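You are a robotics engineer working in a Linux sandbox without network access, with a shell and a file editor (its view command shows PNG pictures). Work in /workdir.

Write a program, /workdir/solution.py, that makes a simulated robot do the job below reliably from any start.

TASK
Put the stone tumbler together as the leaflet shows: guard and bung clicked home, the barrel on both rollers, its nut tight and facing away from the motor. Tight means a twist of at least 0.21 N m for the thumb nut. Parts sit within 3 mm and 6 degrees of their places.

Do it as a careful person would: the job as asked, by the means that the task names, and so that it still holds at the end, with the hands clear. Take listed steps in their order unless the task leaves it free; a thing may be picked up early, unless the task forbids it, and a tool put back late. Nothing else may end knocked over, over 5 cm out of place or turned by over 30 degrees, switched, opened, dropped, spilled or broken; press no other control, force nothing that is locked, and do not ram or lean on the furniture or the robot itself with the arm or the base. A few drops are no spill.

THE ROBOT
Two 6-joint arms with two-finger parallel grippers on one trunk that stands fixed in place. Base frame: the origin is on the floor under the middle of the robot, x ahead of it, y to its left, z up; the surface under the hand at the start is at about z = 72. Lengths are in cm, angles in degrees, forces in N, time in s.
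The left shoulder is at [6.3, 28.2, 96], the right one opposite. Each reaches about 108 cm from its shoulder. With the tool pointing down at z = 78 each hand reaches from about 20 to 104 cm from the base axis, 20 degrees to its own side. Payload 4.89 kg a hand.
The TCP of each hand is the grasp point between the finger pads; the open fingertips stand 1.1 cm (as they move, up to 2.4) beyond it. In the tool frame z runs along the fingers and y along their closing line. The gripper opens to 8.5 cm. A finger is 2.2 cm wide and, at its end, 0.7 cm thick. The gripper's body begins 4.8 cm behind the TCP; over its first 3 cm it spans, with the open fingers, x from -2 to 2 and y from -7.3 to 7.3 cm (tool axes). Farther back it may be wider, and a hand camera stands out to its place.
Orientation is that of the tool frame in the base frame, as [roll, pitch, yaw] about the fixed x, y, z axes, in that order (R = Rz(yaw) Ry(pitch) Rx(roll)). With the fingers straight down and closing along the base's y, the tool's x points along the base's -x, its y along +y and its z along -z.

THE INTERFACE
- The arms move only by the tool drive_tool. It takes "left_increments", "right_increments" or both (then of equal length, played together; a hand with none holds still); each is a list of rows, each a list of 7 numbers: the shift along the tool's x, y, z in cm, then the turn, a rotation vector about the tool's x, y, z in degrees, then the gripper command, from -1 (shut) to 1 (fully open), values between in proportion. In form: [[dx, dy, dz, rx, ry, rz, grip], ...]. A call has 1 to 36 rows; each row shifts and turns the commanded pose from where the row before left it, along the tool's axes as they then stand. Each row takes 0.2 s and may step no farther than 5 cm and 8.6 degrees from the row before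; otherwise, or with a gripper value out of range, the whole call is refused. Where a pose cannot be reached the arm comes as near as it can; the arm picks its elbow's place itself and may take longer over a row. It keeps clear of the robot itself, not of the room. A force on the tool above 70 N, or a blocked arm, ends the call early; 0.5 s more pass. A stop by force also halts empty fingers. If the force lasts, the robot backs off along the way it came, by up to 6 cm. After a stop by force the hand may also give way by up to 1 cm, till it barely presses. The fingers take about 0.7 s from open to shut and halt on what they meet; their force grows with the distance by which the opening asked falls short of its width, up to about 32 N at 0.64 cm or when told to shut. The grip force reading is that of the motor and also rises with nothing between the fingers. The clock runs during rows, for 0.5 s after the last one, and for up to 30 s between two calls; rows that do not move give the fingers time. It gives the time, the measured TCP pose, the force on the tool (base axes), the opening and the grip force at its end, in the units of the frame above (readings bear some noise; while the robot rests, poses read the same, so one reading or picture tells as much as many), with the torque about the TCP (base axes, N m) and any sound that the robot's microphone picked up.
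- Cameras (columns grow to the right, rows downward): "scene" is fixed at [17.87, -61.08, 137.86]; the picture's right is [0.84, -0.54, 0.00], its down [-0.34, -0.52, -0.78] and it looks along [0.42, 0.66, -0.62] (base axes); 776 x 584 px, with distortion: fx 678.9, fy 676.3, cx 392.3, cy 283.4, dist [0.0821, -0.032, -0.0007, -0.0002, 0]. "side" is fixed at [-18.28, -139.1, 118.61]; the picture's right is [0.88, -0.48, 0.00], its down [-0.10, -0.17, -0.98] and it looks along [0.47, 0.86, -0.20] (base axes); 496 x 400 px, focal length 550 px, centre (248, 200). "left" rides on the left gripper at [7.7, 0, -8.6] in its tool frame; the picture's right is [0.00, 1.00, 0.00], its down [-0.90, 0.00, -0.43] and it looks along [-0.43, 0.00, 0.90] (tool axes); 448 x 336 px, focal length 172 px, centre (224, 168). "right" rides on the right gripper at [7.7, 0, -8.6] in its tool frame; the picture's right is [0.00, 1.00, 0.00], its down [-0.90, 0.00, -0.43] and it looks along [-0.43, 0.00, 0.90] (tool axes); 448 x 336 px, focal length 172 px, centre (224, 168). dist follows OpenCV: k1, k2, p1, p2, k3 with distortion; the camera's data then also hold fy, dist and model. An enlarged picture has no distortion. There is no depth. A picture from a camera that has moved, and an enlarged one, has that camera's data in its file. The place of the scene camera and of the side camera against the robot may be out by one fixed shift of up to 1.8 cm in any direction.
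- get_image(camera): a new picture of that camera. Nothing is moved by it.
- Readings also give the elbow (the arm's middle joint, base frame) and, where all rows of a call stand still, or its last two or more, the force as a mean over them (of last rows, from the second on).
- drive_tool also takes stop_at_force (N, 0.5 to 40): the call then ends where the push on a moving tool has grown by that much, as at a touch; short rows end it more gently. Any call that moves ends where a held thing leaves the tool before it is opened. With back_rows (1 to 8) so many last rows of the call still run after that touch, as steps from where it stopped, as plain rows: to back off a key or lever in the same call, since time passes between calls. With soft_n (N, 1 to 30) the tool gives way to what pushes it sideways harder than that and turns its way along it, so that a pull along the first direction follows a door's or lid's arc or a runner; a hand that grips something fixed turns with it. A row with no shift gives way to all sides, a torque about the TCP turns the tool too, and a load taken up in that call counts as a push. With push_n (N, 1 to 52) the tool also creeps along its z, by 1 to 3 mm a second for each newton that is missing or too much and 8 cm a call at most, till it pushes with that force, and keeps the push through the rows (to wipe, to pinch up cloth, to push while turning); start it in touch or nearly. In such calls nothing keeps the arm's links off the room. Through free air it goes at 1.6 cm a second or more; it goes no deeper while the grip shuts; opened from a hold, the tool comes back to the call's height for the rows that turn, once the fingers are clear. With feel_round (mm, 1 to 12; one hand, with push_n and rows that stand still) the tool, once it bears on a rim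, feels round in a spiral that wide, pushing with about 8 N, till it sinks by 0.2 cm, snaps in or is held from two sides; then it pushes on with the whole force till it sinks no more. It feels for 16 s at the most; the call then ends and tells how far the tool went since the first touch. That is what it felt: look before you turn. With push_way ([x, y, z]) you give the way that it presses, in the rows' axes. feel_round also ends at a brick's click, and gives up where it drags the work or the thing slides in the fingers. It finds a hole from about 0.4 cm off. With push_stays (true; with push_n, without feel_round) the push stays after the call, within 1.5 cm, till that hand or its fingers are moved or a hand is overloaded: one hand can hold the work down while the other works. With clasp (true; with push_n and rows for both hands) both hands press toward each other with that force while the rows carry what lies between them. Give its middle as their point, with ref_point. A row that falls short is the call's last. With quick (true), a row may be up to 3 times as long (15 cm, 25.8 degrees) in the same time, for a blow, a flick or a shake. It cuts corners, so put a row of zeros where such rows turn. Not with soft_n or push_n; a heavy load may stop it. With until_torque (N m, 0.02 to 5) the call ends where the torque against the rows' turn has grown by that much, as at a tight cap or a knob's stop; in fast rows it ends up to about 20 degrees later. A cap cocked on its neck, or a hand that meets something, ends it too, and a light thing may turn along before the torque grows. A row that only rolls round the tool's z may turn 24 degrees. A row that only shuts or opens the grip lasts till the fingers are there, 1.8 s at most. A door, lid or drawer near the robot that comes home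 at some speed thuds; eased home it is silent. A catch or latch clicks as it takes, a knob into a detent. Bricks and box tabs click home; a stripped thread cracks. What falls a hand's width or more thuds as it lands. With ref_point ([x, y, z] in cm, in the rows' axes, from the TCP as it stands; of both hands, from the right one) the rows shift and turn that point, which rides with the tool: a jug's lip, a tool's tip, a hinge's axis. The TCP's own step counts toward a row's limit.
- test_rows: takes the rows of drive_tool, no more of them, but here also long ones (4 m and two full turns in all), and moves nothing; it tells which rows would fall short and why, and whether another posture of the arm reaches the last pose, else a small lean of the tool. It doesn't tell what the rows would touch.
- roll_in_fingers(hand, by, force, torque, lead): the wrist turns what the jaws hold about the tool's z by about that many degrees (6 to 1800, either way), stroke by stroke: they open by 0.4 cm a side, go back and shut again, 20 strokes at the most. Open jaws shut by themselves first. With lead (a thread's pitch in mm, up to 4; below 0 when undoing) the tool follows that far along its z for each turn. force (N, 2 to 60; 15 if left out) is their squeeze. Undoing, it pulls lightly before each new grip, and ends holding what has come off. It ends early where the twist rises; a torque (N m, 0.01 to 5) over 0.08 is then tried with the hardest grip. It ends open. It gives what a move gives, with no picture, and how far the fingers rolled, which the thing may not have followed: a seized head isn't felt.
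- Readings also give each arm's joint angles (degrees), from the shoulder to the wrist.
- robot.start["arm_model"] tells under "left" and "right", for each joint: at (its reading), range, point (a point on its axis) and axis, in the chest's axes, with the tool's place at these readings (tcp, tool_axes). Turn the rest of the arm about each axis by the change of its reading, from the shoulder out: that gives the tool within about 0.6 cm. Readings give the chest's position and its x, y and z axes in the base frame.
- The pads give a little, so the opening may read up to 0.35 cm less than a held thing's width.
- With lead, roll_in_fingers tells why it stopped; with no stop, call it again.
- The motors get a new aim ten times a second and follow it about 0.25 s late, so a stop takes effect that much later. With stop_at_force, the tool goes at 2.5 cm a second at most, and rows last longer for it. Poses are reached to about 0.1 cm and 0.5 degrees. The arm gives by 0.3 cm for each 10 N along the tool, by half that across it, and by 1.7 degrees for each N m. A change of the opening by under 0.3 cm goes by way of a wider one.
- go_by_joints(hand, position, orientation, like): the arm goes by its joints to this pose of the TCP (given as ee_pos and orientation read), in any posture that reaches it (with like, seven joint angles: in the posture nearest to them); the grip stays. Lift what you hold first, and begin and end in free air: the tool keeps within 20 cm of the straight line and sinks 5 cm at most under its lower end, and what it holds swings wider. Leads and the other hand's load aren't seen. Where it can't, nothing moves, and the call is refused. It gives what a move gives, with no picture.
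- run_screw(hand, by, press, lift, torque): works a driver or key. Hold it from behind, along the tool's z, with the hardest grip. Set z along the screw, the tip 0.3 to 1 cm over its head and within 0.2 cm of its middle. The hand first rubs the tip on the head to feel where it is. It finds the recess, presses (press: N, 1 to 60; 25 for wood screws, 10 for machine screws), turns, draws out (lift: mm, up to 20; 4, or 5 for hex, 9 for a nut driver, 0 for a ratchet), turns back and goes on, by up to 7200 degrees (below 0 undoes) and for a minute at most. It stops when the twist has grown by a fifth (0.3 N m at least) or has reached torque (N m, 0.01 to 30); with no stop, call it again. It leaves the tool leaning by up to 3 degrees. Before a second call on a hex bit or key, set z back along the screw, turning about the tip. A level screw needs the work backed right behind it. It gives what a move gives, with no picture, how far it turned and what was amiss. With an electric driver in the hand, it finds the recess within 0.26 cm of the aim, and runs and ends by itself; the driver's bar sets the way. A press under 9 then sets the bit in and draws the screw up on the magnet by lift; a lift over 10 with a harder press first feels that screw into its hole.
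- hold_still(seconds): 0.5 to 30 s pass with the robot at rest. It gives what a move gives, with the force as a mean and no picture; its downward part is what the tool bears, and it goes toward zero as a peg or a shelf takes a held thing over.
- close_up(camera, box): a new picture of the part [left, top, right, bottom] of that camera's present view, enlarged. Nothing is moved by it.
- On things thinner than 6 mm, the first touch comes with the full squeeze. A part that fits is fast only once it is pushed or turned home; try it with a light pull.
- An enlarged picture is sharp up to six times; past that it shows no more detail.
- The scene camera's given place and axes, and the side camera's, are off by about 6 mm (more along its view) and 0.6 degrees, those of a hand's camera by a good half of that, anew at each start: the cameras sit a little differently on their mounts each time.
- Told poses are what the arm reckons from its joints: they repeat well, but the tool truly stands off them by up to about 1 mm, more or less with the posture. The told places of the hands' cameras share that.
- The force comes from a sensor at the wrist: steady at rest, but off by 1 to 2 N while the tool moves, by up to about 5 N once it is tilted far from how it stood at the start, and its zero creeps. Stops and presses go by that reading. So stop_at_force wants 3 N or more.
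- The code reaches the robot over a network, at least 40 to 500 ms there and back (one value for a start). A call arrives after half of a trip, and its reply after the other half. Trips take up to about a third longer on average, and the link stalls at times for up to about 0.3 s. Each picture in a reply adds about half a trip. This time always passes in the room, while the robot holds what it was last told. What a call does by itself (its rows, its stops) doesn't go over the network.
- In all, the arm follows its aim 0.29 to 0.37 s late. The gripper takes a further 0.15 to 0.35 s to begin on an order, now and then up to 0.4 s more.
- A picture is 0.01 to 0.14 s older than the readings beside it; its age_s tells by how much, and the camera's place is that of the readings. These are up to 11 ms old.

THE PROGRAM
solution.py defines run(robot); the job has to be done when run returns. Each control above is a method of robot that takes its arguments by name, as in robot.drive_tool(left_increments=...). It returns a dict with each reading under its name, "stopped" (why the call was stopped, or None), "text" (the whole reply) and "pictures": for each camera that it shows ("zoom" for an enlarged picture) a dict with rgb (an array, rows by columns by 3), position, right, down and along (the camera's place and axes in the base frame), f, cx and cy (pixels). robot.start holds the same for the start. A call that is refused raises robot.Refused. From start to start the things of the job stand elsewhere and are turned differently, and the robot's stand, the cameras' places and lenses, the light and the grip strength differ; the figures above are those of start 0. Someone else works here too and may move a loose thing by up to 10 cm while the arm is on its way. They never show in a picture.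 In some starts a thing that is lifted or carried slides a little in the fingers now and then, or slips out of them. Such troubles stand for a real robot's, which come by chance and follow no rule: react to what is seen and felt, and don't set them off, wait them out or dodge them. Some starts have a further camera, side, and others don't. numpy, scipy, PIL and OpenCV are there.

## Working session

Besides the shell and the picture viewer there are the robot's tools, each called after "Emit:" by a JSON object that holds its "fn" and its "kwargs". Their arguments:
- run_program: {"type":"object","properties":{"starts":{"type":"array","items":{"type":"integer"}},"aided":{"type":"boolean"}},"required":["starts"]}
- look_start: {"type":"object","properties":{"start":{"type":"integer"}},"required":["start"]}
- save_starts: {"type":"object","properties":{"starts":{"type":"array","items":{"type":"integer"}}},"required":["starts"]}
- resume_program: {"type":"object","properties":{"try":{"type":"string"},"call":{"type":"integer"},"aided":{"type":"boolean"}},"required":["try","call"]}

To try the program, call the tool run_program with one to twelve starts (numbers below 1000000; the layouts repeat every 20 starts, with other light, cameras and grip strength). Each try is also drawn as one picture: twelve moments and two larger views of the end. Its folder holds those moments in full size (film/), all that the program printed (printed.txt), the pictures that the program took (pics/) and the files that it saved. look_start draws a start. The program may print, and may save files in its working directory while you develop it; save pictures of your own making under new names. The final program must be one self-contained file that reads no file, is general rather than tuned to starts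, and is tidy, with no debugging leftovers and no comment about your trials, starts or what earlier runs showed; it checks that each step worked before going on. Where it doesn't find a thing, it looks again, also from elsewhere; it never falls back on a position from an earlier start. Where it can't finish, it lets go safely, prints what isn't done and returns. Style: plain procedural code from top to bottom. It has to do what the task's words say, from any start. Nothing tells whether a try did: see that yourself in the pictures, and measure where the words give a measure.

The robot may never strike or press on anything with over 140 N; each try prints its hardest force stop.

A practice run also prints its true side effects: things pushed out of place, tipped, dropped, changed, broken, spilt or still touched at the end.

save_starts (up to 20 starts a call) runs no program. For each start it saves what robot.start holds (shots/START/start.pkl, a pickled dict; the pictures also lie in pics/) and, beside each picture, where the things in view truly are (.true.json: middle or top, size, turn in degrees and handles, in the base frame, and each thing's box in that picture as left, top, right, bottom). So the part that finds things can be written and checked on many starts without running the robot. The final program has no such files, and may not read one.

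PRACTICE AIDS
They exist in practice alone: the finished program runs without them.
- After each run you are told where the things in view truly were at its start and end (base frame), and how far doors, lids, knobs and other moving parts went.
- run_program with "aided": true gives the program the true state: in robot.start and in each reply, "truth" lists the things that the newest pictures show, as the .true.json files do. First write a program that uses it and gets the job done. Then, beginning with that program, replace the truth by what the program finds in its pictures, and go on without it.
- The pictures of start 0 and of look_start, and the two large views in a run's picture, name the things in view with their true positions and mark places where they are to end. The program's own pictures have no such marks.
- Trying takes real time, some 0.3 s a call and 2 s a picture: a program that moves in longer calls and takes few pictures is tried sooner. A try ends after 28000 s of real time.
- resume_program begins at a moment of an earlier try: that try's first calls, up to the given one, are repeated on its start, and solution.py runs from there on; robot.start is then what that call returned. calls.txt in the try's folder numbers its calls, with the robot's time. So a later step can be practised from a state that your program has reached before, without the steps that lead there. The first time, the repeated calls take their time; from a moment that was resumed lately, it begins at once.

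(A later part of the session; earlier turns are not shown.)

```bash
cd /workdir/w; cat src/d_vision.py src/e_finding.py
```

```text
# ---------------------------------------------------------------- pictures

def as_view(hand, picture):
    axes = Rotation.from_matrix(np.array([picture["right"], picture["down"], picture["along"]]).T).as_matrix()
    tones = cv2.GaussianBlur(np.sqrt(picture["rgb"].astype(np.float32) / 255), (0, 0), 0.9)
    return {"hand": hand, "rgb": picture["rgb"], "tones": tones, "told": (vec(*picture["position"]), axes),
            "f": picture["f"], "centre": vec(picture["cx"], picture["cy"]) - 0.5,
            "tool": tool(hand), "opening": opening(hand)}


def camera(view):
    """The camera's pose, with the measured error of its mount."""
    return compose(view["told"], state["mount_error"][view["hand"]])


def project(view, points):
    seen = local(camera(view), points)
    return view["centre"] + view["f"] * seen[..., :2] / np.maximum(seen[..., 2:], 0.1)


def onto_plane(view, pixels, z):
    eye, axes = camera(view)
    rays = np.c_[(pixels - view["centre"]) / view["f"], np.ones(len(pixels))] @ axes.T
    return eye + rays * (z - eye[2]) / np.minimum(rays[:, 2:], -1e-3)


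def look(hand, centre, radius):
    """An enlarged picture of a ball round a point."""
    wide = dict(state["wide_view"][hand], told=compose(tool(hand), state["mount"][hand]))
    height, width = wide["rgb"].shape[:2]
    around = np.vstack([EYE, -EYE]) @ camera(wide)[1].T
    pixels = project(wide, centre + radius * around)
    low, high = pixels.min(0), pixels.max(0)
    zoom = np.clip(min(vec(width, height) / (high - low)), 1.05, 6.0)
    half = vec(width, height) / zoom / 2
    middle = np.clip((low + high) / 2, half, vec(width, height) - half)
    box = [int(round(value)) for value in (*(middle - half), *(middle + half))]
    return as_view(hand, state["robot"].close_up(camera=hand, box=box)["pictures"]["zoom"])


def viewpoint(hand, target, distance, rotation, aside=0.0):
    """The tool pose that has the target at a distance, so many degrees from the camera's axis, away from the fingers."""
    eye, axes = state["mount"][hand]
    return target - rotation @ (eye + distance * axes @ turn(x=aside)[:, 2]), rotation


def visible_edges(form, pose, view, others=()):
    """The edge points that a view shows: their places, pixels and normals in the picture."""
    eye = camera(view)[0]
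    own_eye = local(pose, eye)
    edges = [form["edges"]]
    for radius, z0, z1 in form["outlines"]:
        spread = np.arccos(min(1.0, radius / max(np.hypot(*own_eye[:2]), 1e-6)))
        for a in np.arctan2(own_eye[1], own_eye[0]) + vec(-spread, spread)[:2 if spread > 0.5 else 0]:
            x, y = radius * np.cos(a), radius * np.sin(a)
            edges.append(line((x, y, z0), (x, y, z1), 6 + int(2 * (z1 - z0))))
    edges = np.vstack(edges)
    points = pose[0] + edges[:, :3] @ pose[1].T
    pixels = project(view, points)
    along = project(view, points + 0.01 * edges[:, 3:] @ pose[1].T) - pixels
    length = np.linalg.norm(along, axis=1)
    height, width = view["rgb"].shape[:2]
    shown = (pixels > 3).all(1) & (pixels < (width - 4, height - 4)).all(1) & (length > 0.25 * np.median(length))
    for solids, where in [(form["solids"], pose), (finger_solids(view["opening"]), view["tool"]), *others]:
        shown &= ~hidden(solids, local(where, points), local(where, eye))
    return points[shown], pixels[shown], along[shown][:, ::-1] * (1, -1) / length[shown, None]


def pixels_per_cm(view, point):
    return view["f"] / max(local(camera(view), point)[2], 1.0)


def sample(image, pixels):
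    pixels = pixels.astype(np.float32)
    return cv2.remap(image, pixels[..., 0], pixels[..., 1], cv2.INTER_LINEAR, borderMode=cv2.BORDER_REPLICATE)


def edge_offsets(view, pixels, normals, reach):
    """How far along its normal the picture's edge lies from each pixel, and how clear it is (0 to 1)."""
    steps = np.arange(-reach - 1, reach + 1.01, 0.5)
    across = pixels[:, None] + steps[None, :, None] * normals[:, None]
    sideways = (normals[:, ::-1] * (1, -1))[:, None]
    profile = sum(sample(view["tones"], across + k * sideways) for k in (-2, -1, 0, 1, 2)) / 5
    slope = np.linalg.norm(profile[:, 2:] - profile[:, :-2], axis=2)
    before, here, after = slope[:, :-2], slope[:, 1:-1], slope[:, 2:]
    steps = steps[2:-2]
    merit = np.minimum(here, 0.08) * np.exp(-0.5 * (steps / (0.6 * reach)) ** 2) * ((here >= before) & (here > after))
    best = np.arange(len(pixels)), merit.argmax(1)
    bend = np.minimum(before[best] - 2 * here[best] + after[best], -1e-9)
    offsets = steps[best[1]] + np.clip(0.25 * (before[best] - after[best]) / bend, -0.5, 0.5)
    return offsets, np.clip((here[best] - 0.008) / 0.025, 0, 1) * (merit[best] > 0)


def search(form, poses, shifts, view, step, others=()):
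    """Of all poses and shifts, the pose whose edges agree best with the picture's, and its score."""
    dx, dy = (cv2.Sobel(view["tones"], cv2.CV_32F, *order, scale=1 / 8) for order in ((1, 0), (0, 1)))
    xx, yy, xy = (dx * dx).sum(2), (dy * dy).sum(2), (dx * dy).sum(2)
    field = np.dstack([xx - yy, 2 * xy]) / (xx + yy + 0.025 ** 2)[..., None]
    field = cv2.GaussianBlur(field, (0, 0), max(0.5, 0.5 * step * pixels_per_cm(view, poses[0][0])))
    field[[0, -1]] = field[:, [0, -1]] = 0
    best = poses[0], -1.0
    for pose in poses:
        points, _, normals = visible_edges(form, pose, view, others)
        if len(points) < 12:
            continue
        wanted = np.c_[normals[:, 0] ** 2 - normals[:, 1] ** 2, 2 * normals[:, 0] * normals[:, 1]]
        scores = (sample(field, project(view, points[None] + shifts[:, None])) * wanted).sum(2).mean(1)
        if scores.max() > best[1]:
            best = shifted(pose, shifts[scores.argmax()]), float(scores.max())
    return best


def grid(step, *spans):
    """Shifts on a grid; each span is the vector out to which it goes, both ways."""
    shifts = np.zeros((1, 3))
    for span in spans:
        count = int(np.ceil(np.linalg.norm(span) / step))
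        shifts = (shifts[:, None] + np.linspace(-1, 1, 2 * count + 1)[None, :, None] * span).reshape(-1, 3)
    return shifts


def fit(form, pose, views, leeway, axes=EYE, reach=0.25, others=(), mount_leeway=None):
    """Fits a shape's edges to the pictures. Gives the pose and the share of edge points that agree.

    leeway is how far the pose is expected to be off: three shifts and three turns, in the given axes.
    With mount_leeway the error of the camera's mount is fitted too.
    """
    hand = views[0]["hand"]
    stiffness = 1 / np.maximum(np.r_[leeway, mount_leeway or np.zeros(6)], 1e-6) ** 2
    total, agreeing = np.zeros(12), 0.0
    for narrowing in (1, 1, 0.7, 0.5, 0.5, 0.35, 0.35, 0.35):
        slopes, gaps, weights, scales = [], [], [], []
        for view in views:
            points, pixels, normals = visible_edges(form, pose, view, others)
            if len(points) == 0:
                continue
            eye, lens = camera(view)
            seen = (points - eye) @ lens
            zoom = view["f"] / seen[:, 2]
            offsets, clear = edge_offsets(view, pixels, normals, max(2.5, reach * narrowing * np.median(zoom)))
            pull = np.c_[normals, -(normals * seen[:, :2]).sum(1) / seen[:, 2]]
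            world = pull @ lens.T
            slopes.append(np.c_[world @ axes, np.radians(np.cross(points - pose[0], world)) @ axes,
                                -pull, -np.radians(np.cross(seen, pull))])
            gaps.append(offsets / zoom)
            weights.append(clear)
            scales.append(np.maximum(0.25 * reach * narrowing, 0.7 / zoom))
        if sum(map(len, gaps)) < 12:
            return pose, 0.0
        slopes, gaps, weights, scales = map(np.concatenate, (slopes, gaps, weights, scales))
        change = np.zeros(12)
        for _ in range(5):
            trust = weights / (1 + ((gaps - slopes @ change) / scales) ** 2) / (5 * scales) ** 2
            change = np.linalg.solve(slopes.T @ (slopes * trust[:, None]) + np.diag(stiffness),
                                     slopes.T @ (trust * gaps) - stiffness * total)
        total += change
        pose = pose[0] + axes @ change[:3], turn(*axes @ change[3:6]) @ pose[1]
        if mount_leeway:
            state["mount_error"][hand] = compose(state["mount_error"][hand], (change[6:9], turn(*change[9:])))
        agreeing = np.mean((weights > 0.3) & (abs(gaps - slopes @ change) < np.maximum(0.045, 1.5 * scales)))
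    return pose, float(agreeing)


# ---------------------------------------------------------------- finding things

# A colour is given against the table's, as bounds on the logarithms of red over green, green over blue and green.
WOOD = (-0.06, 0.15), (-0.06, 0.25), (-1.2, 0.6)
DARK = (-0.3, -0.07), (-0.3, -0.07), (-2, -0.3)
# Each thing's colour, with the height and the radius of the patch that has it.
PATCHES = {"frame": (((-2, -0.28), (-2, -0.2), (-2, 2)), 3.0, 6.5),
           "barrel": (((0.28, 2), (-0.4, 0.22), (-3, 1)), 5.0, 4.0),
           "guard": (((0.15, 2), (0.26, 2), (-2, 2)), 3.5, 2.0),
           "lid": (((-0.3, -0.08), (-0.3, -0.08), (0.2, 2)), 1.2, 3.8),
           "nut": (((-0.15, 0.3), (0.3, 2), (-1, 2)), 1.2, 1.3),
           "bung": (DARK, 1.0, 3.4),
           **dict.fromkeys(ROLLERS, (DARK, 2.5, 1.0)),
           **dict.fromkeys(BLOCKS, (((-0.24, -0.055), (-0.16, 0.08), (-0.4, 2)), 1.6, 1.1))}
CELL = 0.4
GROUND = np.dstack(np.meshgrid(np.arange(18, 116, CELL), np.arange(-60, 76, CELL), TABLE_Z, indexing="ij"))


def tints(view):
    logs = np.log(cv2.GaussianBlur(view["rgb"].astype(np.float32), (0, 0), 1.0) + 4)
    return np.dstack([logs[..., 0] - logs[..., 1], logs[..., 1] - logs[..., 2], logs[..., 1]])


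def coloured(view, bounds):
    """Marks the pixels whose colour lies within the bounds."""
    low, high = np.array(bounds).T + state["table_tint"][view["hand"]]
    found = tints(view)
    return ((found > low) & (found < high)).all(2).astype(np.float32)


def screens(*but):
    """All known things, as what may hide something."""
    return [(FORMS[name]["solids"], pose) for name, pose in state["poses"].items() if name not in but]


def colour_map(bounds, height, views, others=()):
    """For each cell of the ground, the share of the views that show the colour at a height, off the other things."""
    ground = GROUND + height * UP
    votes, looks = np.zeros((2, *ground.shape[:2]), np.float32)
    for view in views:
        pixels, eye = project(view, ground), camera(view)[0]
        shown = ((pixels > 0) & (pixels < vec(*view["rgb"].shape[1::-1]) - 1)).all(2)
        shown[shown] = ~hidden(finger_solids(view["opening"]), local(view["tool"], ground[shown]),
                               local(view["tool"], eye), -0.3)
        suits = shown & (sample(coloured(view, bounds), pixels) > 0.5)
        behind = eye + (ground - eye) * (eye[2] - TABLE_Z) / (eye[2] - TABLE_Z - height)
        for solids, where in others:
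            suits[suits] = ~hidden(solids, local(where, behind[suits]), local(where, eye), -0.4)
        weight = shown / np.sum((ground - eye) ** 2, 2) ** 3
        votes, looks = votes + suits * weight, looks + weight
    return (votes / np.maximum(looks, 1e-20)).astype(np.float32)


def likely_places(name, views):
    """The places whose colour suits a thing and that no other known thing explains, the best first."""
    bounds, height, radius = PATCHES[name]
    disc = cv2.getStructuringElement(cv2.MORPH_ELLIPSE, (2 * round(radius / CELL) + 1,) * 2).astype(np.float32)
    scores = cv2.filter2D(colour_map(bounds, height, views, screens(name, "cradle")), -1, disc / disc.sum())
    if name in ROLLERS:
        scores = scores * cv2.GaussianBlur(scores, (0, 0), 4 / CELL) * 4
    corner = state["poses"]["walls"][0]
    scores *= (GROUND[..., 0] > state["table_edge"] + 1) & (GROUND[..., :2] < corner[:2] - 2).all(2)
    scores = cv2.GaussianBlur(scores, (0, 0), 1.5) * np.clip((GROUND[..., 1] + 62) / 18, 0, 1)
    places = []
    while scores.max() > 0.15 and len(places) < 6:
        places.append(GROUND[np.unravel_index(scores.argmax(), scores.shape)])
        scores[np.linalg.norm(GROUND - places[-1], axis=2) < max(3.0, 1.8 * radius)] = 0
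    return places


def find_walls(views):
    """The table ends where its colour does; ahead and to the left there are walls."""
    wood = colour_map(WOOD, 0, views)
    xs, ys = GROUND[:, 0, 0], GROUND[0, :, 1]
    ahead = wood[:, (ys > -50) & (ys < 50)].mean(1) > 0.25
    aside = wood[(xs > 40) & (xs < 80)].mean(0) > 0.5
    state["poses"]["walls"] = vec(xs[ahead].max(), ys[aside].max(), TABLE_Z), EYE
    state["table_edge"] = xs[ahead].min()


def find_leaflet(views):
    """The leaflet stands behind the frame; its front edge and sides are where the table's colour ends."""
    guess = state["poses"]["frame"][0] + vec(16, 0, 0)
    view = min(views, key=lambda view: np.linalg.norm(project(view, guess) - vec(*view["rgb"].shape[1::-1]) / 2))
    wood = cv2.GaussianBlur(cv2.morphologyEx(coloured(view, WOOD), cv2.MORPH_OPEN, np.ones((5, 5))), (0, 0), 1.0)
    poses = [(guess, turn(z=angle) @ turn(y=LEAFLET_LEAN)) for angle in range(-8, 9)]
    pose, score = search(LEAFLET, poses, grid(0.4, vec(8, 0, 0), vec(0, 18, 0)), dict(view, tones=np.dstack([wood] * 3)), 0.4)
    note("leaflet", pose[0], heading(pose[1][:, 1]) - 90, score)
    if score > 0.25:
        state["poses"]["leaflet"] = pose


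def overview():
    """Pictures of the whole table from above."""
    views = []
    stations = [(42, 114, 0), (58, 113, -3), (72, 110, -10)]
    for hand, y, row in (("right", -32, stations), ("left", 0, stations), ("left", 32, stations[::-1])):
        for x, z, lean in row:
            travel(hand, (vec(x, y, z), turn(y=lean) @ DOWN))
            height, width = state["wide_view"][hand]["rgb"].shape[:2]
            box = [round(0.19 * width), 0, round(0.81 * width), round(0.62 * height)]
            views.append(as_view(hand, state["robot"].close_up(camera=hand, box=box)["pictures"]["zoom"]))
    return views


def hover(place, distance, hands=HANDS):
    """Brings a camera over a place, and tells whose it is."""
    for hand in sorted(hands, key=lambda hand: (hand == "left") == (place[1] < -8)):
        for lean in (0, 15, 30):
            for yaw in (0, 45, -45, 90, -90):
                pose = viewpoint(hand, place, distance, turn(z=yaw) @ turn(y=-lean) @ DOWN, 12)
                if reaches(hand, pose) and clearance(placed(pose, hand_skin(opening(hand)))) > 1.5:
                    travel(hand, pose)
                    return hand
    return None


def find_frame(views):
    for place in likely_places("frame", views)[:3]:
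        hand = hover(place + RIM_Z * UP, 34)
        if hand is None:
            continue
        view = look(hand, place + RIM_Z * UP, 15)
        poses = [(place + vec(0, 4, 0), turn(z=angle)) for angle in range(-20, 21, 2)]
        pose, score = search(FRAME, poses, grid(0.2, vec(3, 0, 0), vec(0, 5, 0)), view, 0.2)
        pose, share = fit(FRAME, pose, [view], [1, 1, 0, 0, 0, 3], reach=0.3)
        note("frame", pose[0], heading(pose[1][:, 0]), score, share)
        if share > 0.5:
            state["poses"]["frame"] = pose
            return True
    return False


def calibrate(hand):
    """Measures how the hand's camera really sits, and where the frame is for this arm, from the sockets."""
    frame = state["poses"]["frame"]
    middle, end = placed(frame, vec(0, ROLLER_Y, RIM_Z)), placed(frame, vec(0, SOCKETS[2][1], RIM_Z))
    views, marks = [], []
    for target, radius, distance, yaw, lean in ((middle, 10.5, 28, 0, 0), (end, 5.5, 18, 0, 0), (end, 5.5, 18, 90, 0),
                                                (end, 5.5, 24, 40, -28), (end, 5.5, 18, -90, 0), (end, 5.5, 22, -60, 28)):
        travel(hand, viewpoint(hand, target, distance, frame[1] @ turn(z=yaw) @ turn(y=lean) @ DOWN, 10))
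        view = look(hand, target, radius)
        pose, _ = search(FRAME, [frame], grid(0.1, vec(2, 0, 0), vec(0, 2, 0)), view, 0.1)
        pose, share = fit(FRAME, pose, [view], [1, 1, 1, 0.5, 0.5, 1], reach=0.2)
        note("calibration view", pose[0] - frame[0], share)
        if share > 0.5:
            points, pixels, _ = visible_edges(FRAME, pose, view)
            views.append(view)
            marks.append((local(pose, points), pixels))
    if len(views) < 4:
        raise Trouble(f"the {hand} camera does not make out the sockets")

    def misses(x):
        state["mount_error"][hand] = x[:3], turn(*x[3:6])
        pose = frame[0] + x[6:9], turn(z=x[9]) @ frame[1]
        return np.concatenate([(project(view, placed(pose, points)) - pixels).ravel() / pixels_per_cm(view, end)
                               for view, (points, pixels) in zip(views, marks)] + [0.1 * x[:6]])

    x = least_squares(misses, np.zeros(10)).x
    misses(x)
    pose, share = fit(FRAME, (frame[0] + x[6:9], turn(z=x[9]) @ frame[1]), views, [1, 1, 1, 0, 0, 3],
                      reach=0.2, mount_leeway=[0.5] * 6)
    note("calibrated", hand, pose[0], heading(pose[1][:, 0]), share, state["mount_error"][hand][0])
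    state["poses"]["frame"], state["table"][hand] = pose, pose[0][2]


def frame_for(hand):
    """The frame's pose, at the table's height as this arm reckons it."""
    position, rotation = state["poses"]["frame"]
    return vec(*position[:2], state["table"][hand]), rotation


def sight_frame(view):
    """Corrects the frame's place by the sockets that a view shows."""
    frame, others = frame_for(view["hand"]), screens("frame")
    if len(visible_edges(FRAME, frame, view, others)[0]) >= 30:
        pose, share = fit(FRAME, frame, [view], [0.2, 0.2, 0, 0, 0, 0], others=others)
        note("frame", pose[0] - frame[0], share, show=(FRAME, pose, view))
        if share > 0.5:
            state["poses"]["frame"] = pose


def resting_poses(hand, name, place):
    """The ways in which a part may stand with its middle over a place."""
    if name in ROLLERS:
        rests = [(turn(y=90), np.arange(0, 180, 2.0), 2.47)]
    else:
        rests = [(EYE, np.arange(0, 360 if name == "guard" else 180 if name in BLOCKS else 1, 6.0), 0.0)]
    table = state["table"][hand]
    return [(vec(*place[:2], table + height), turn(z=yaw) @ rotation) for rotation, yaws, height in rests for yaw in yaws]


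def with_gear(view, pose):
    """A roller's pose with the gear at +z, or None if it has no gear."""
    rim = np.array([(-0.8, y, z) for y in (-1.3, -1.0, 1.0, 1.3) for z in (10.2, 10.4, 10.6)])
    for end in (pose, (pose[0], pose[1] @ turn(x=180))):
        if sample(coloured(view, WOOD), project(view, placed(end, rim))[None]).mean() < 0.35:
            return end
    return None


def match(name, view, poses, slack):
    """The pose of a part that lies about as one of the poses has it, or None if the picture does not show that."""
    form, others = PLAIN if name in ROLLERS else FORMS[name], screens(name, "cradle")
    step = 0.08 + 0.04 * slack
    pose, score = search(form, poses, grid(step, slack * EYE[0], slack * EYE[1]), view, step, others)
    turns = name in BLOCKS + ROLLERS + ["guard"]
    pose, share = fit(form, pose, [view], [1, 1, 0.03, 0, 0, 5 * turns], others=others)
    note("match", name, pose[0], wrapped(heading(pose[1][:, 1]) - 90), score, share, show=(form, pose, view))
    return pose if score > 0.12 and share > 0.65 else None


def still_there(hand, name, slack):
    """Measures a part again where it was. Tells whether it is still there."""
    position, rotation = state["poses"][name]
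    view = look(hand, middle_of(name), FORMS[name]["radius"] + slack)
    pose = match(name, view, [(position, rotation)], slack)
    state["poses"][name] = pose or (position, rotation)
    return bool(pose)


def find(name, views):
    """Examines the likely places that the views show. Tells whether the part was found."""
    slack = 4.0 if name in ROLLERS else 2.0
    for place in likely_places(name, views):
        hand = hover(place, 28 + FORMS[name]["radius"])
        if hand is None:
            continue
        view = look(hand, place + PATCHES[name][1] * UP, FORMS[name]["radius"] + slack + 0.5)
        pose = match(name, view, resting_poses(hand, name, place), slack)
        if pose and name in ROLLERS:
            geared = with_gear(view, pose)
            pose = geared if name == "geared roller" else None if geared else pose
        if pose:
            state["poses"][name] = pose
            return True
    return False


def look_for(name):
    """Looks for a part again: round where it last was, then over the whole table."""
    if name in state["poses"]:
        place = vec(*middle_of(name)[:2], TABLE_Z)
        del state["poses"][name]
        hand = hover(place, 36)
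        if hand and find(name, [look(hand, place, 18)]):
            return
    if not find(name, overview()):
        raise Trouble(f"the {name} is not to be seen")


def survey():
    """Finds the table, the frame, the leaflet and the parts, and calibrates both cameras."""
    views = overview()
    for hand in HANDS:
        seen = np.vstack([tints(view).reshape(-1, 3)[::7] for view in views if view["hand"] == hand])
        state["table_tint"][hand] = np.median(seen, axis=0)
    find_walls(views)
    if not find_frame(views) and not find_frame(overview()):
        raise Trouble("the frame is not to be seen")
    find_leaflet(views)
    for hand in HANDS[::-1]:
        calibrate(hand)
    for name in PARTS:
        find(name, views)
    if all(name in state["poses"] for name in ROLLERS):
        (first, axes), (second, _) = (state["poses"][name] for name in ROLLERS)
        state["poses"]["cradle"] = vec(*(first + second)[:2] / 2, TABLE_Z), turn(z=heading(axes[:, 1]))
```

```bash
cd /workdir/w; cat src/f_handling.py src/g_steps.py
```

```text
# ---------------------------------------------------------------- picking up

SPARE = 1.8     # how much wider than a part the fingers come down


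def grips(name):
    """The tool poses, in a part's axes, in which it may be held, each with the width between the fingers."""
    if name in BLOCKS:
        return [((vec(0, 0, 1.1 + fingertip(width)), turn(z=yaw) @ DOWN), width)
                for yaw, width in ((90, 2.4), (-90, 2.4), (0, 1.6), (180, 1.6))]
    if name in ROLLERS:
        return [((vec(0.8 - fingertip(2.2), 0, 0), turn(y=90) @ turn(z=yaw)), 2.2) for yaw in (0, 180)]
    if name == "guard":
        return [((vec(0, -0.26, 5.05 + fingertip(1.6)), turn(z=yaw) @ DOWN), 1.6) for yaw in (90, -90)]
    aside, tips, width = {"barrel": (-4.05, 6.4, 0.9), "bung": (0, 1.17, 1.8), "lid": (0, 1.3, 3.56), "nut": (0, 0.45, 2.9)}[name]
    return [(compose((np.zeros(3), turn(z=yaw)), (vec(0, aside, tips + fingertip(width)), DOWN)), width)
            for yaw in range(0, 360, 15)]


def choose_grip(name, hands, goal=None):
    """The hand, grip and width that leave the most room at the part and at its goal, or None."""
    options = []
    ends = [state["poses"][name]] + ([goal] if goal else [])
    for rank, hand in enumerate(hands):
        for grip, width in grips(name):
            tools = [compose(end, grip) for end in ends]
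            if all(reaches(hand, shifted(pose, lift * UP)) for pose in tools for lift in (0, 12)):
                points = hand_skin(width + SPARE)
                room = min(clearance(placed(pose, points), [name] + ["cradle"] * (name in ROLLERS)) for pose in tools)
                strain = max(abs(wrist_roll(hand, pose)) for pose in tools) / 1000
                if room > 0.3:
                    options.append((min(room, 1.0) - strain - 0.3 * rank + 0.1 * width, hand, grip, width))
    return max(options, key=lambda option: option[0])[1:] if options else None


def pick_up(hand, name, grip, width):
    """Takes a part and lifts it, looking again on the way down. Tells whether it was still there."""
    set_opening(hand, max(width + SPARE, 6.0))
    travel(hand, shifted(compose(state["poses"][name], grip), 12 * UP))
    if not still_there(hand, name, 1.0):
        return False
    move(hand, shifted(compose(state["poses"][name], grip), 5 * UP))
    if not still_there(hand, name, 0.4):
        return False
    pose = compose(state["poses"][name], grip)
    set_opening(hand, width + SPARE)
    move(hand, shifted(pose, 5 * UP))
    if feel_to(hand, pose, 6.0, 0.5) > 0.4:
        back_off(hand, 6)
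        return False
    move(hand, pose, exact=True)
    set_opening(hand, 0)
    note("gripped", name, opening(hand), width, state["readings"][hand + "_finger_force"])
    if not -0.4 < opening(hand) - width < 0.35:
        let_go(hand, width + SPARE)
        return False
    state["held"][hand] = name, compose(inverse(tool(hand)), state["poses"][name])
    move(hand, shifted(tool(hand), 3 * UP), pace=1.0)
    return True


def held_pose(form, pose, views, level):
    """The simplest of these that the pictures bear out: the part has stayed, slid out, slid anyhow, or swung."""
    pads, axes = ahead(views[0]["tool"], 1.7)
    x, y, z = axes.T
    swings = [(pads + swing @ (pose[0] - pads), swing @ pose[1]) for swing in (turn(*y * a) for a in range(-30, 31, 3))]
    anyhow = grid(0.1, 1.4 * x, 0.1 * y, 1.4 * z)
    options = []
    for doubt, poses, shifts, leeway in ((0.0, [pose], grid(0.1), [0.3, 0.3, 0, 0.3, 0.3, 0.3]),
                                         (0.03, [pose], grid(0.1, 1.6 * z), [0.04, 0.3, 0.3, 0.3, 0.3, 0.3]),
                                         (0.06, [pose], anyhow, [0.3, 0.3, 0.3, 0.3, 0.3, 0.3]),
                                         (0.12, swings, anyhow, [0.3, 0.3, 0.3, 0.5, 5, 0.5]))[2 * level:]:
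        for start in [pose] + [search(form, poses, shifts, view, 0.1)[0] for view in views]:
            found, share = fit(form, start, views, leeway, axes)
            options.append((share - doubt, share, found))
    note("options", vec(*[option[1] for option in options]))
    return max(options, key=lambda option: option[0])[:0:-1]


def measure_held(hand):
    """Advances by 2.5 cm and measures how the part sits between the fingers, against two backgrounds."""
    name, in_hand = state["held"][hand]
    form = FORMS[name]
    first = look(hand, middle_of(name), form["radius"] + 1.0)
    move(hand, ahead(tool(hand), 2.5), pace=1.5)
    first.update(told=compose(tool(hand), compose(inverse(first["tool"]), first["told"])), tool=tool(hand))
    views = [look(hand, middle_of(name), form["radius"] + 1.0), first]
    pose, share = held_pose(form, state["poses"][name], views, tool(hand)[1][2, 2] > -0.5)
    note("held", name, local(tool(hand), pose[0]) - in_hand[0], in_hand[1] @ turn_between(state["poses"][name][1], pose[1]), share,
         show=(form, pose, views[0]))
    if share < 0.45:
        raise Trouble(f"the {name} is not to be made out between the fingers")
    state["poses"][name] = pose
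    state["held"][hand] = name, compose(inverse(tool(hand)), pose)


def tool_for(hand, pose):
    """The tool pose that puts the held part at a pose."""
    return compose(pose, inverse(state["held"][hand][1]))


def free_place(name, hand):
    """The nearest place on the table that both hands reach and that has room all round a part."""
    places = GROUND[::5, ::5].reshape(-1, 3)
    room = np.min([distance_to(solids, local(where, places + UP)) for solids, where in screens(name)]
                  + [places[:, 0] - state["table_edge"] + 4], axis=0)
    wish = np.minimum(room - FORMS[name]["radius"], 8) - 0.02 * np.linalg.norm(places - tool(hand)[0], axis=1)
    for place in places[np.argsort(-wish)]:
        if all(reaches(either, (place + lift * UP, DOWN)) for either in HANDS for lift in (3, 20)):
            return vec(*place[:2], state["table"][hand])
    raise Trouble("there is no free place on the table")


def set_down(hand):
    """Stands the held part on a free place."""
    name, in_hand = state["held"][hand]
    upright = in_hand[1][:, 0 if name in ROLLERS else 2]
    rotation = DOWN @ turn(y=-np.degrees(np.arctan(upright[0] / upright[2])))
    points = placed((np.zeros(3), rotation), placed(in_hand, FORMS[name]["skin"]))
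    pose = free_place(name, hand) - vec(*points.mean(0)[:2], points[:, 2].min()), rotation
    travel(hand, shifted(pose, 2 * UP))
    feel_to(hand, shifted(pose, -0.5 * UP), 3.5, 0.12)
    let_go(hand, opening(hand) + SPARE)


def fetch(name, hands, goal=None):
    """Finds a part and picks it up, by way of a free place if no grip suits its goal. Tells with which hand."""
    for attempt in range(6):
        if attempt or name not in state["poses"]:
            look_for(name)
        direct = choose_grip(name, hands, goal)
        choice = direct or choose_grip(name, HANDS)
        if choice is None:
            raise Trouble(f"there is no room to grip the {name}")
        if pick_up(choice[0], name, *choice[1:]):
            if direct:
                return choice[0]
            set_down(choice[0])
    raise Trouble(f"the {name} could not be picked up")


# ---------------------------------------------------------------- the parts that go in from above

LYING = turn(z=90) @ turn(y=90)
PLACES = {**{name: (vec(x, y, SOCKET_FLOOR_Z), EYE) for name, (x, y) in zip(BLOCKS, SOCKETS)},
          "geared roller": (vec(-3.2, ROLLER_Y, ROLLER_Z), LYING), "plain roller": (vec(3.2, ROLLER_Y, ROLLER_Z), LYING),
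          "guard": (vec(-2.42, 6.42, DECK_Z), EYE), "barrel": (vec(0, BARREL_Y, BARREL_Z), turn(x=90))}


def place_of(name, hand="left"):
    return compose(frame_for(hand), PLACES[name])


def line_up(name, height, radius):
    """Fetches a part and holds it over its place. Gives the hand and the tool pose that has the part home."""
    hand = fetch(name, HANDS, place_of(name))
    travel(hand, shifted(tool_for(hand, place_of(name, hand)), (height + 2.5) * UP))
    measure_held(hand)
    sight_frame(look(hand, place_of(name, hand)[0] + 0.7 * UP, radius))
    return hand, tool_for(hand, place_of(name, hand))


def short_of(hand, home):
    return -local(home, tool(hand)[0])[2]


def feel_home(hand, home, push, pace=0.1):
    """Feels the held part into its place, searching round where it meets a rim. Tells whether it got there."""
    for _ in range(3):
        feel_to(hand, ahead(tool(hand), short_of(hand, home) + 0.5), 4.0, pace)
        note("lowered", local(home, tool(hand)[0]))
        if short_of(hand, home) > 0.35:
            drive(hand, still(5), push_n=push, feel_round=4)
            note("felt", local(home, tool(hand)[0]))
        if short_of(hand, home) <= 0.35:
            return True
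    return False


def click_home(hand, home):
    """Feels the held part into its place and presses harder and harder till it clicks. Tells whether it is fast."""
    clicks = state["clicks"]
    if not feel_home(hand, home, 8) and state["clicks"] == clicks:
        return False
    for options in ({"push_n": 8}, {"push_n": 12}, {"push_n": 12, "feel_round": 3}, {"push_n": 20}):
        if state["clicks"] == clicks:
            drive(hand, still(6), **options)
    return state["clicks"] > clicks or holds_fast(hand)


def holds_fast(hand):
    """Tells whether the held part resists a light pull."""
    drive(hand, still(5), push_n=1)
    return feel_to(hand, ahead(tool(hand), -0.6), 3.5, 0.05) > 0.2


def check_seat(hand, name):
    """Lets go of a part and looks whether it sits in its place."""
    let_go(hand, opening(hand) + 1.5, 3)
    set_opening(hand, 6.5)
    back_off(hand, 6)
    form, place = FORMS[name], place_of(name, hand)
    state["poses"][name] = place
    view = look(hand, middle_of(name), form["radius"] + 1.5)
    sight_frame(view)
    place = place_of(name, hand)
    pose, share = fit(form, place, [view], [0.3, 0.3, 0.1, 1, 1, 1], others=screens(name), reach=0.4)
    note("seat", name, pose[0] - place[0], turn_between(place[1], pose[1]), share, show=(form, pose, view))
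    if share < 0.55 or np.linalg.norm(pose[0] - place[0]) > 0.26:
        raise Trouble(f"the {name} does not sit in its place")


def fit_block(name):
    hand, home = line_up(name, 4.8, 2.8)
    move(hand, shifted(home, 1.1 * UP), exact=True)
    if not feel_home(hand, home, 10, 0.08):
        raise Trouble(f"{name} does not go into its socket")
    drive(hand, still(6), push_n=10)
    check_seat(hand, name)


def fit_roller(name):
    hand, home = line_up(name, 6.0, 10)
    move(hand, shifted(home, 2.5 * UP), exact=True)
    if not feel_home(hand, home, 6):
        raise Trouble(f"the {name} does not go into its bearings")
    check_seat(hand, name)


def fit_guard(name):
    """The guard ends close by the motor, so it keeps off it till it is past the motor's top."""
    hand, home = line_up(name, 8.3, 7)
    off_motor = -state["poses"]["frame"][1][:, 1]
    home = shifted(home, 0.08 * off_motor)
    move(hand, shifted(home, 7.2 * UP + 0.3 * off_motor), exact=True)
    if feel_to(hand, shifted(home, 5.5 * UP + 0.3 * off_motor), 4.0, 0.15) < 0.4:
        move(hand, shifted(home, 5.5 * UP), exact=True)
    if not click_home(hand, home):
        raise Trouble("the guard does not click home")
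    check_seat(hand, name)
```

```bash
cd /workdir/w; cat src/h_level.py src/z_run.py dev.py off.py ed.py build.sh ov.sh
```

```text
# ---------------------------------------------------------------- the parts that go on from the side

LEVEL = np.array([[0.0, 1, 0], [0, 0, 1], [1, 0, 0]])       # fingers toward the motor, camera up
ALONG_BARREL = {"bung": 9.2, "lid": 9.5, "nut": 12.0}       # how far their undersides end from the barrel's bottom
THREAD_PITCH = 0.125
TIGHT = 0.26                                                # N m, with a margin over what the task asks


def turning_place():
    """Where the right hand turns between down and level: high up and well to the right of the frame."""
    frame = state["poses"]["frame"][0]
    return vec(frame[0] - 3, min(frame[1] - 24, -20), TABLE_Z + 23)


def level_tool(point):
    """The level tool pose that has the held part's underside at a point."""
    name, (position, axes) = state["held"]["right"]
    if angle_between(axes[:, 2], -UP) > 4:
        raise Trouble(f"the {name} has swung in the fingers")
    rotation = state["poses"]["frame"][1] @ LEVEL
    return point - rotation @ position, rotation


def go_level(pose):
    """Turns the right hand level and lowers it to a pose, where the left arm need not mind it."""
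    travel("right", (turning_place(), DOWN))
    move("right", (turning_place(), pose[1]), pace=3.0)
    move("right", (vec(*pose[0][:2], turning_place()[2]), pose[1]), pose, pace=2.5, exact=True)
    state["parked"].add("right")


def leave_level():
    position, rotation = tool("right")
    move("right", (vec(*position[:2], turning_place()[2]), rotation), (turning_place(), rotation))
    move("right", (turning_place(), DOWN))
    state["parked"].discard("right")


def sight_level(name, expected):
    """Measures a part on the rollers with the right camera. Tells how far along the barrel it is from where expected."""
    form, others = FORMS[name], screens(name)
    view = look("right", placed(expected, form["middle"]), form["radius"] + 0.5)
    pose, _ = search(form, [expected], grid(0.1, *0.3 * expected[1].T[:2], expected[1][:, 2]), view, 0.1, others)
    pose, share = fit(form, pose, [view], [0.3, 0.3, 0.3, 0, 0, 0], others=others)
    note("sight", name, local(expected, pose[0]), share, show=(form, pose, view))
    if share < 0.55:
        raise Trouble(f"the {name} is not where it should be")
    state["poses"][name] = pose
    return local(expected, pose[0])[2]


def barrel_from_above():
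    """How far the barrel lies from its place, toward the motor, as the left camera sees it."""
    place = place_of("barrel")
    middle = placed(place, BARREL["middle"])
    set_opening("left", 8.5)
    travel("left", viewpoint("left", middle, 28, DOWN, 25))
    view, others = look("left", middle, 10.5), screens("barrel")
    sight_frame(view)
    place = place_of("barrel")
    pose, _ = search(BARREL, [state["poses"]["barrel"]], grid(0.1, 0.3 * EYE[0], EYE[1]), view, 0.1, others)
    pose, share = fit(BARREL, pose, [view], [0.3, 0.3, 0.2, 1, 0, 1], others=others)
    note("barrel from above", pose[0] - place[0], share, show=(BARREL, pose, view))
    if share < 0.5:
        raise Trouble("the barrel is not to be made out from above")
    return -local(place, placed(pose, BARREL["middle"]))[2] + BARREL["middle"][2]


def fit_barrel(name):
    fetch(name, ["right"])
    place = place_of(name, "right")
    go_level(ahead(shifted(level_tool(place[0]), 3.0 * UP), -2.5))
    measure_held("right")
    move("right", shifted(level_tool(place[0]), 0.8 * UP), exact=True)
    home = ahead(level_tool(place[0]), -barrel_from_above() - 0.03)
    move("right", shifted(home, 0.8 * UP), exact=True)
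    feel_to("right", shifted(home, -0.5 * UP), 3.5, 0.08)
    note("lowered", tool("right")[0] - home[0])
    let_go("right", 2.6, 9)
    sight_level(name, place)
    if abs(barrel_from_above()) > 0.22:
        raise Trouble("the barrel does not lie in its place")
    park("left")
    leave_level()


def hold_barrel():
    """Presses the barrel on the rollers with the left hand's spread fingers."""
    pose = compose(frame_for("left"), (vec(0, BARREL_Y - 3.5, BARREL_Z + 3.35 + fingertip(6.0)), turn(z=-90) @ DOWN))
    set_opening("left", 6.0)
    travel("left", shifted(pose, 0.8 * UP), exact=True)
    state["pressing"] = True
    drive("left", still(10), push_n=20, push_stays=True)
    note("holding", tool("left")[0] - pose[0], force("left"))


def release_barrel():
    drive("left", rows_through([tool("left"), ahead(tool("left"), -0.8)], 0.2) + still(1))
    state["pressing"] = False
    let_go("left", 8.5, 5)
    park("left")


def on_barrel(name):
    """Where a part ends; all but the bung go by the bung's stud."""
    if name == "bung":
        return ahead(state["poses"]["barrel"], ALONG_BARREL[name])
    return ahead(state["poses"]["bung"], ALONG_BARREL[name] - ALONG_BARREL["bung"])


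def line_up_level(name):
    """Fetches a part, has the barrel held and brings the part before it. Gives the tool pose that has it home."""
    fetch(name, ["right"])
    go_level(ahead(shifted(level_tool(on_barrel(name)[0]), 0.3 * UP), -11))
    hold_barrel()
    measure_held("right")
    if name == "bung":
        sight_level("barrel", state["poses"]["barrel"])
    home = level_tool(on_barrel(name)[0])
    move("right", ahead(shifted(home, 0.3 * UP), -4.8), exact=True)
    return home


def finish_level(name):
    """Lets go of a part on the barrel, looks whether it is all the way on, and takes both hands away."""
    let_go("right", opening("right") + 2.2, 5)
    out = sight_level(name, on_barrel(name))
    release_barrel()
    leave_level()
    if out > 0.35:
        raise Trouble(f"the {name} is not all the way on")


def fit_bung(name):
    home = line_up_level(name)
    move("right", ahead(shifted(home, 0.3 * UP), -1.6), ahead(home, -1.4), exact=True)
    if not click_home("right", home):
        raise Trouble("the bung does not click home")
    finish_level(name)


def fit_lid(name):
    """The lid's rim barely clears the end blocks, so it passes over them a little high."""
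    home = line_up_level(name)
    feel_to("right", ahead(shifted(home, 0.3 * UP), -1.65), 3.5, 0.2)
    note("passed", local(home, tool("right")[0]))
    feel_to("right", ahead(home, -short_of("right", home)), 3.5, 0.05)
    note("centred", local(home, tool("right")[0]))
    if not feel_home("right", home, 8, 0.08):
        raise Trouble("the lid does not go over the stud")
    finish_level(name)


def start_nut(home):
    """Sets the nut on the stud and turns it till the thread has taken it."""
    for _ in range(3):
        move("right", (ahead(home, -1.5)[0], home[1] @ turn(z=-60)), exact=True)
        feel_to("right", ahead(tool("right"), 1.5), 3.5, 0.06)
        note("entered", local(home, tool("right")[0]))
        drive("right", [vec(0, 0, 0, 0, 0, 5)] * 24, push_n=4)
        note("turned", local(home, tool("right")[0]), turn_between(home[1], tool("right")[1]), vec(*state["readings"]["right_joint angles"]).round())
        if holds_fast("right"):
            note("fast", local(home, tool("right")[0]))
            return
        move("right", ahead(home, -7))
        measure_held("right")
        home = level_tool(on_barrel("nut")[0])
    raise Trouble("the nut does not take on the thread")


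def roll(angle, pace=15.0, **options):
    count = int(np.ceil(abs(angle) / pace))
    return drive("right", still(1) + [vec(0, 0, 0, 0, 0, angle / count)] * count + still(2), **options)


def fit_nut(name):
    home = line_up_level(name)
    start_nut(home)
    del state["held"]["right"]
    centre = tool("right")[0], home[1]
    def show(tag, free=None):
        note(tag, local(centre, tool("right")[0]), turn_between(centre[1], tool("right")[1]), vec(*state["readings"]["right_joint angles"]).round(1)[3:],
             (force("right") - (0 if free is None else free)).round(1), twist("right"), opening("right"), force("left").round(1))
    show("fast")
    set_opening("right", 4.2)
    show("open")
    move("right", centre, exact=True)
    show("centre")
    for a in (-30, -30, 30, 30, 30, 30, -120):
        roll(a); show("free")
    free = force("right")
    for k in range(2):
        set_opening("right", 0); show("shut", free)
        for a in (30, 30, 30, 30):
            roll(a); show("  on", free)
        set_grip("right", 4.2); roll(-120, 24); show("back", free)
    for k in range(3):
        set_grip("right", 0); roll(120); show("  on", free)
        set_grip("right", 4.2); roll(-120, 24); show("back", free)
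    roll(60)
    raise SystemError


# ---------------------------------------------------------------- the job

def begin(robot):
    start = robot.start
    chest = vec(*start["chest position"])
    state.update(robot=robot, readings=start, grip={hand: 1.0 for hand in HANDS}, shoulder_z=chest[2],
                 base={hand: (chest + start["arm_model"][hand]["point"][0])[:2] for hand in HANDS},
                 mount_error={hand: (np.zeros(3), EYE) for hand in HANDS},
                 poses={}, held={}, parked=set(), table_tint={}, table={}, clicks=0, pressing=False)
    state["wide_view"] = {hand: as_view(hand, start["pictures"][hand]) for hand in HANDS}
    state["mount"] = {hand: compose(inverse(tool(hand)), state["wide_view"][hand]["told"]) for hand in HANDS}


def clear_hands():
    """Takes both hands out of the work, and stands what they hold on the table."""
    for hand in HANDS[::-1]:
        if hand == "left" and state["pressing"]:
            release_barrel()
        elif hand not in state["held"]:
            set_opening(hand, opening(hand) + 1.0)
            back_off(hand, 5)
        else:
            back_off(hand, 4)
    if tool("right")[1][2, 2] > -0.95 and tool("right")[1][1, 2] > 0.2:
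        leave_level()
    for hand in list(state["held"]):
        set_down(hand)


def attempt(name, step):
    for left in (3, 2, 1, 0):
        try:
            return step(name)
        except Trouble as trouble:
            note("TROUBLE", trouble)
            if not left:
                raise
            clear_hands()
            look_for(name)


def steps():
    todo = ([(name, fit_block) for name in BLOCKS] + [(name, fit_roller) for name in ROLLERS]
            + [("guard", fit_guard), ("barrel", fit_barrel), ("bung", fit_bung), ("lid", fit_lid), ("nut", fit_nut)])
    return [("survey", survey, ())] + [(name, attempt, (name, step)) for name, step in todo]


# ---- development only
import pickle, os, json, traceback, time
np.set_printoptions(precision=2, suppress=True, linewidth=200)
CFG = json.load(open('/workdir/w/cfg.json'))
T0 = time.time(); SHOWN = []; TRUE = {}
import builtins
LOG = open('log.txt', 'w')
def print(*a, **k): builtins.print(*a, file=LOG, flush=True)
def note(*items, show=None):
    out = [f"{i:.2f}" if isinstance(i, float) else str(i).replace('\n', ' | ') for i in items]
    if show:
        form, pose, view = show
        im = cv2.resize(view['rgb'], None, fx=1.5, fy=1.5, interpolation=cv2.INTER_CUBIC)
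        pts, px, n = visible_edges(form, pose, view)
        if len(px):
            off, cl = edge_offsets(view, px, n, 4)
            for q, o, c in zip(px, off, cl):
                cv2.circle(im, tuple(np.round(((q + .5) * 1.5 - .5) * 8).astype(int)), 10, (0, 255, 0) if c > .3 and abs(o) < 1.5 else (255, 0, 255), -1, cv2.LINE_AA, 3)
        os.makedirs('ov', exist_ok=True)
        tag = f"{state['robot'].count:03d}_{len(SHOWN)}"; SHOWN.append(tag)
        cv2.imwrite(f'ov/{tag}.jpg', im[..., ::-1])
        pickle.dump(dict(view={k: v for k, v in view.items() if k != 'tones'}, pose=pose, items=out,
                         state={k: v for k, v in state.items() if k in ('poses', 'held', 'mount_error', 'table_tint', 'frame', 'mount', 'table_edge')}), open(f'ov/{tag}.pkl', 'wb'))
    print(f"[{state['robot'].count}]", *out, flush=True)
NAMES = {'tumbler barrel': 'barrel', 'geared roller': 'geared roller', 'plain roller': 'plain roller', 'rubber bung': 'bung', 'barrel lid': 'lid', 'thumb nut': 'nut', 'gear guard': 'guard', 'tumbler frame': 'frame', 'bearing block': 'block', 'roller cradle': 'cradle'}
def watch(r):
    """aided runs: report what the truth says when it differs from the program's belief"""
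    if 'right_ee_pos' not in r or 'poses' not in state: return
    T = [t for t in r.get('truth', []) if t['name'] in NAMES]
    tools = {h: (vec(*r[h + '_ee_pos']), Rotation.from_euler('xyz', r[h + '_orientation'], degrees=True).as_matrix()) for h in HANDS}
    ys = {NAMES[t['name']]: t['centre'][1] for t in T if t['name'] in ('tumbler barrel', 'geared roller', 'plain roller') and t['centre'][2] > 77.3 and t['tilt'] > 80 and t['centre'][2] < 82.3}
    if 'barrel' in ys and any(abs(TRUE.get('y' + n, 0) - y) > .05 for n, y in ys.items()):
        TRUE.update({'y' + n: y for n, y in ys.items()}); print(f"[{state['robot'].count}]      AXIAL", ys)
    for name in state['poses']:
        c = [t for t in T if name.startswith(NAMES[t['name']])]
        if not c or (name.startswith('block') and len(c) < 4 and not any(n == name for n, _ in state['held'].values())): continue
        hand = [h for h, (n, _) in state['held'].items() if n == name]
        pose = compose(tools[hand[0]], state['held'][hand[0]][1]) if hand else state['poses'][name]
        mid = placed(pose, FORMS[name]['middle'])
        t = min(c, key=lambda t: np.linalg.norm(t['centre'] - mid)); d = t['centre'] - mid
        if hand: d = d @ tools[hand[0]][1]
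        tilt = angle_between(pose[1][:, 2], UP)
        last = TRUE.get(name, (np.zeros(3), 0))
        if np.linalg.norm(d - last[0]) > (0.3 if hand else 0.9) or abs(t['tilt'] - tilt - last[1]) > 3.5:
            print(f"[{state['robot'].count}]      TRUTH {name} {'in hand' if hand else ''} off {d} at {t['centre']} yaw {t['yaw']} tilt {t['tilt']} (believed {tilt:.0f})")
            TRUE[name] = d, t['tilt'] - tilt
class Proxy:
    def __init__(self, robot, count): self.robot, self.count, self.start, self.Refused = robot, count, robot.start, robot.Refused
    def __getattr__(self, name):
        def call(**k):
            r = getattr(self.robot, name)(**k); self.count += 1
            if name not in ('close_up', 'get_image') and any(not l.startswith(('clock', 'left', 'right', 'chest')) and 'changed by as much as was asked' not in l for l in r['text'].split('\n') if l):
                print(f"[{self.count}]   {name}:", str(r.get('stopped'))[:90], [l[:200] for l in r['text'].split('\n') if not l.startswith(('clock', 'left', 'right', 'chest', 'stopped in'))])
            watch(r)
            return r
        return call
def save(name):
    pickle.dump((state['robot'].count, {k: v for k, v in state.items() if k != 'robot'}), open(f'ck_{name.replace(" ", "")}.pkl', 'wb'))
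    print(f"== {name} done at call {state['robot'].count}, clock {state['readings']['clock']} real {time.time() - T0:.0f}", flush=True)
def run(robot):
    todo = steps()
    if CFG.get('resume'):
        count, saved = pickle.load(open(f"/workdir/runs/{CFG['resume']}/ck_{CFG['after'].replace(' ', '')}.pkl", 'rb'))
        state.update(saved); state['robot'] = Proxy(robot, count)
        todo = todo[[s[0] for s in todo].index(CFG['after']) + 1:]
    else:
        begin(Proxy(robot, 0))
    try:
        for name, step, args in todo:
            step(*args); save(name)
            if name == CFG.get('until'): break
        else:
            park('left'); park('right'); builtins.print('DONE', state['robot'].count, 'calls', round(time.time() - T0), 's')
    except Exception:
        traceback.print_exc(file=LOG); LOG.flush(); builtins.print('FAILED', traceback.format_exc().splitlines()[-1])
import glob, pickle, sys
for _f in sorted(glob.glob('/workdir/w/src/*.py')): exec(compile(open(_f).read(),_f,'exec'))
from PIL import Image
np.set_printoptions(precision=3,suppress=True,linewidth=200)
def note(*a,**k): print(*a)
def revive(v):
    v['tones']=cv2.GaussianBlur(np.sqrt(v['rgb'].astype(np.float32)/255),(0,0),0.9); return v
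def overlay(items,view,others=()):
    im=cv2.resize(view['rgb'],None,fx=1.5,fy=1.5,interpolation=cv2.INTER_CUBIC)
    for form,pose in items:
        pts,px,n=visible_edges(form,pose,view,others)
        if not len(px): continue
        off,cl=edge_offsets(view,px,n,4)
        for q,o,c in zip(px,off,cl):
            cv2.circle(im,tuple(np.round(((q+.5)*1.5-.5)*8).astype(int)),10,(0,255,0) if c>.3 and abs(o)<1.2 else (255,0,255),-1,cv2.LINE_AA,3)
    return im
def sheet(ims,out,cols=4,w=480):
    ims=[cv2.resize(i,(w,w*3//4),interpolation=cv2.INTER_AREA) for i in ims]
    while len(ims)%cols: ims.append(ims[0]*0)
    Image.fromarray(np.vstack([np.hstack(ims[i:i+cols]) for i in range(0,len(ims),cols)])).save(out)
def sub(f,a,b,n=1):
    f='/workdir/w/'+f; s=open(f).read(); assert s.count(a)>=1,(f,a); open(f,'w').write(s.replace(a,b) if n==0 else s.replace(a,b,n))
def between(f,a,b,new):
    f='/workdir/w/'+f; s=open(f).read(); i=s.index(a); j=s.index(b,i) if b else len(s); open(f,'w').write(s[:i]+new+s[j:])
#!/bin/bash
# usage: build.sh [resume_run after] [until]
cd /workdir
python - "$@" <<'P'
import sys,json,pickle
a=sys.argv[1:]; c={}
if len(a)>=2:
    c=dict(resume=a[0],after=a[1]); print('resume call',pickle.load(open(f"runs/{a[0]}/ck_{a[1].replace(' ','')}.pkl",'rb'))[0]); a=a[2:]
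if a: c['until']=a[0]
json.dump(c,open('w/cfg.json','w'))
P
cat w/src/*.py w/dev.py > solution.py; python -m pyflakes solution.py 2>/dev/null | head; python -m py_compile solution.py
#!/bin/bash
# ov.sh run cols width prefix...
r=$1; c=$2; w=$3; shift 3; f=""; for p in "$@"; do f="$f $(ls /workdir/runs/$r/ov/$p*.jpg)"; done
python /workdir/w/montage.py /workdir/w/m1.png $c $w $f
```

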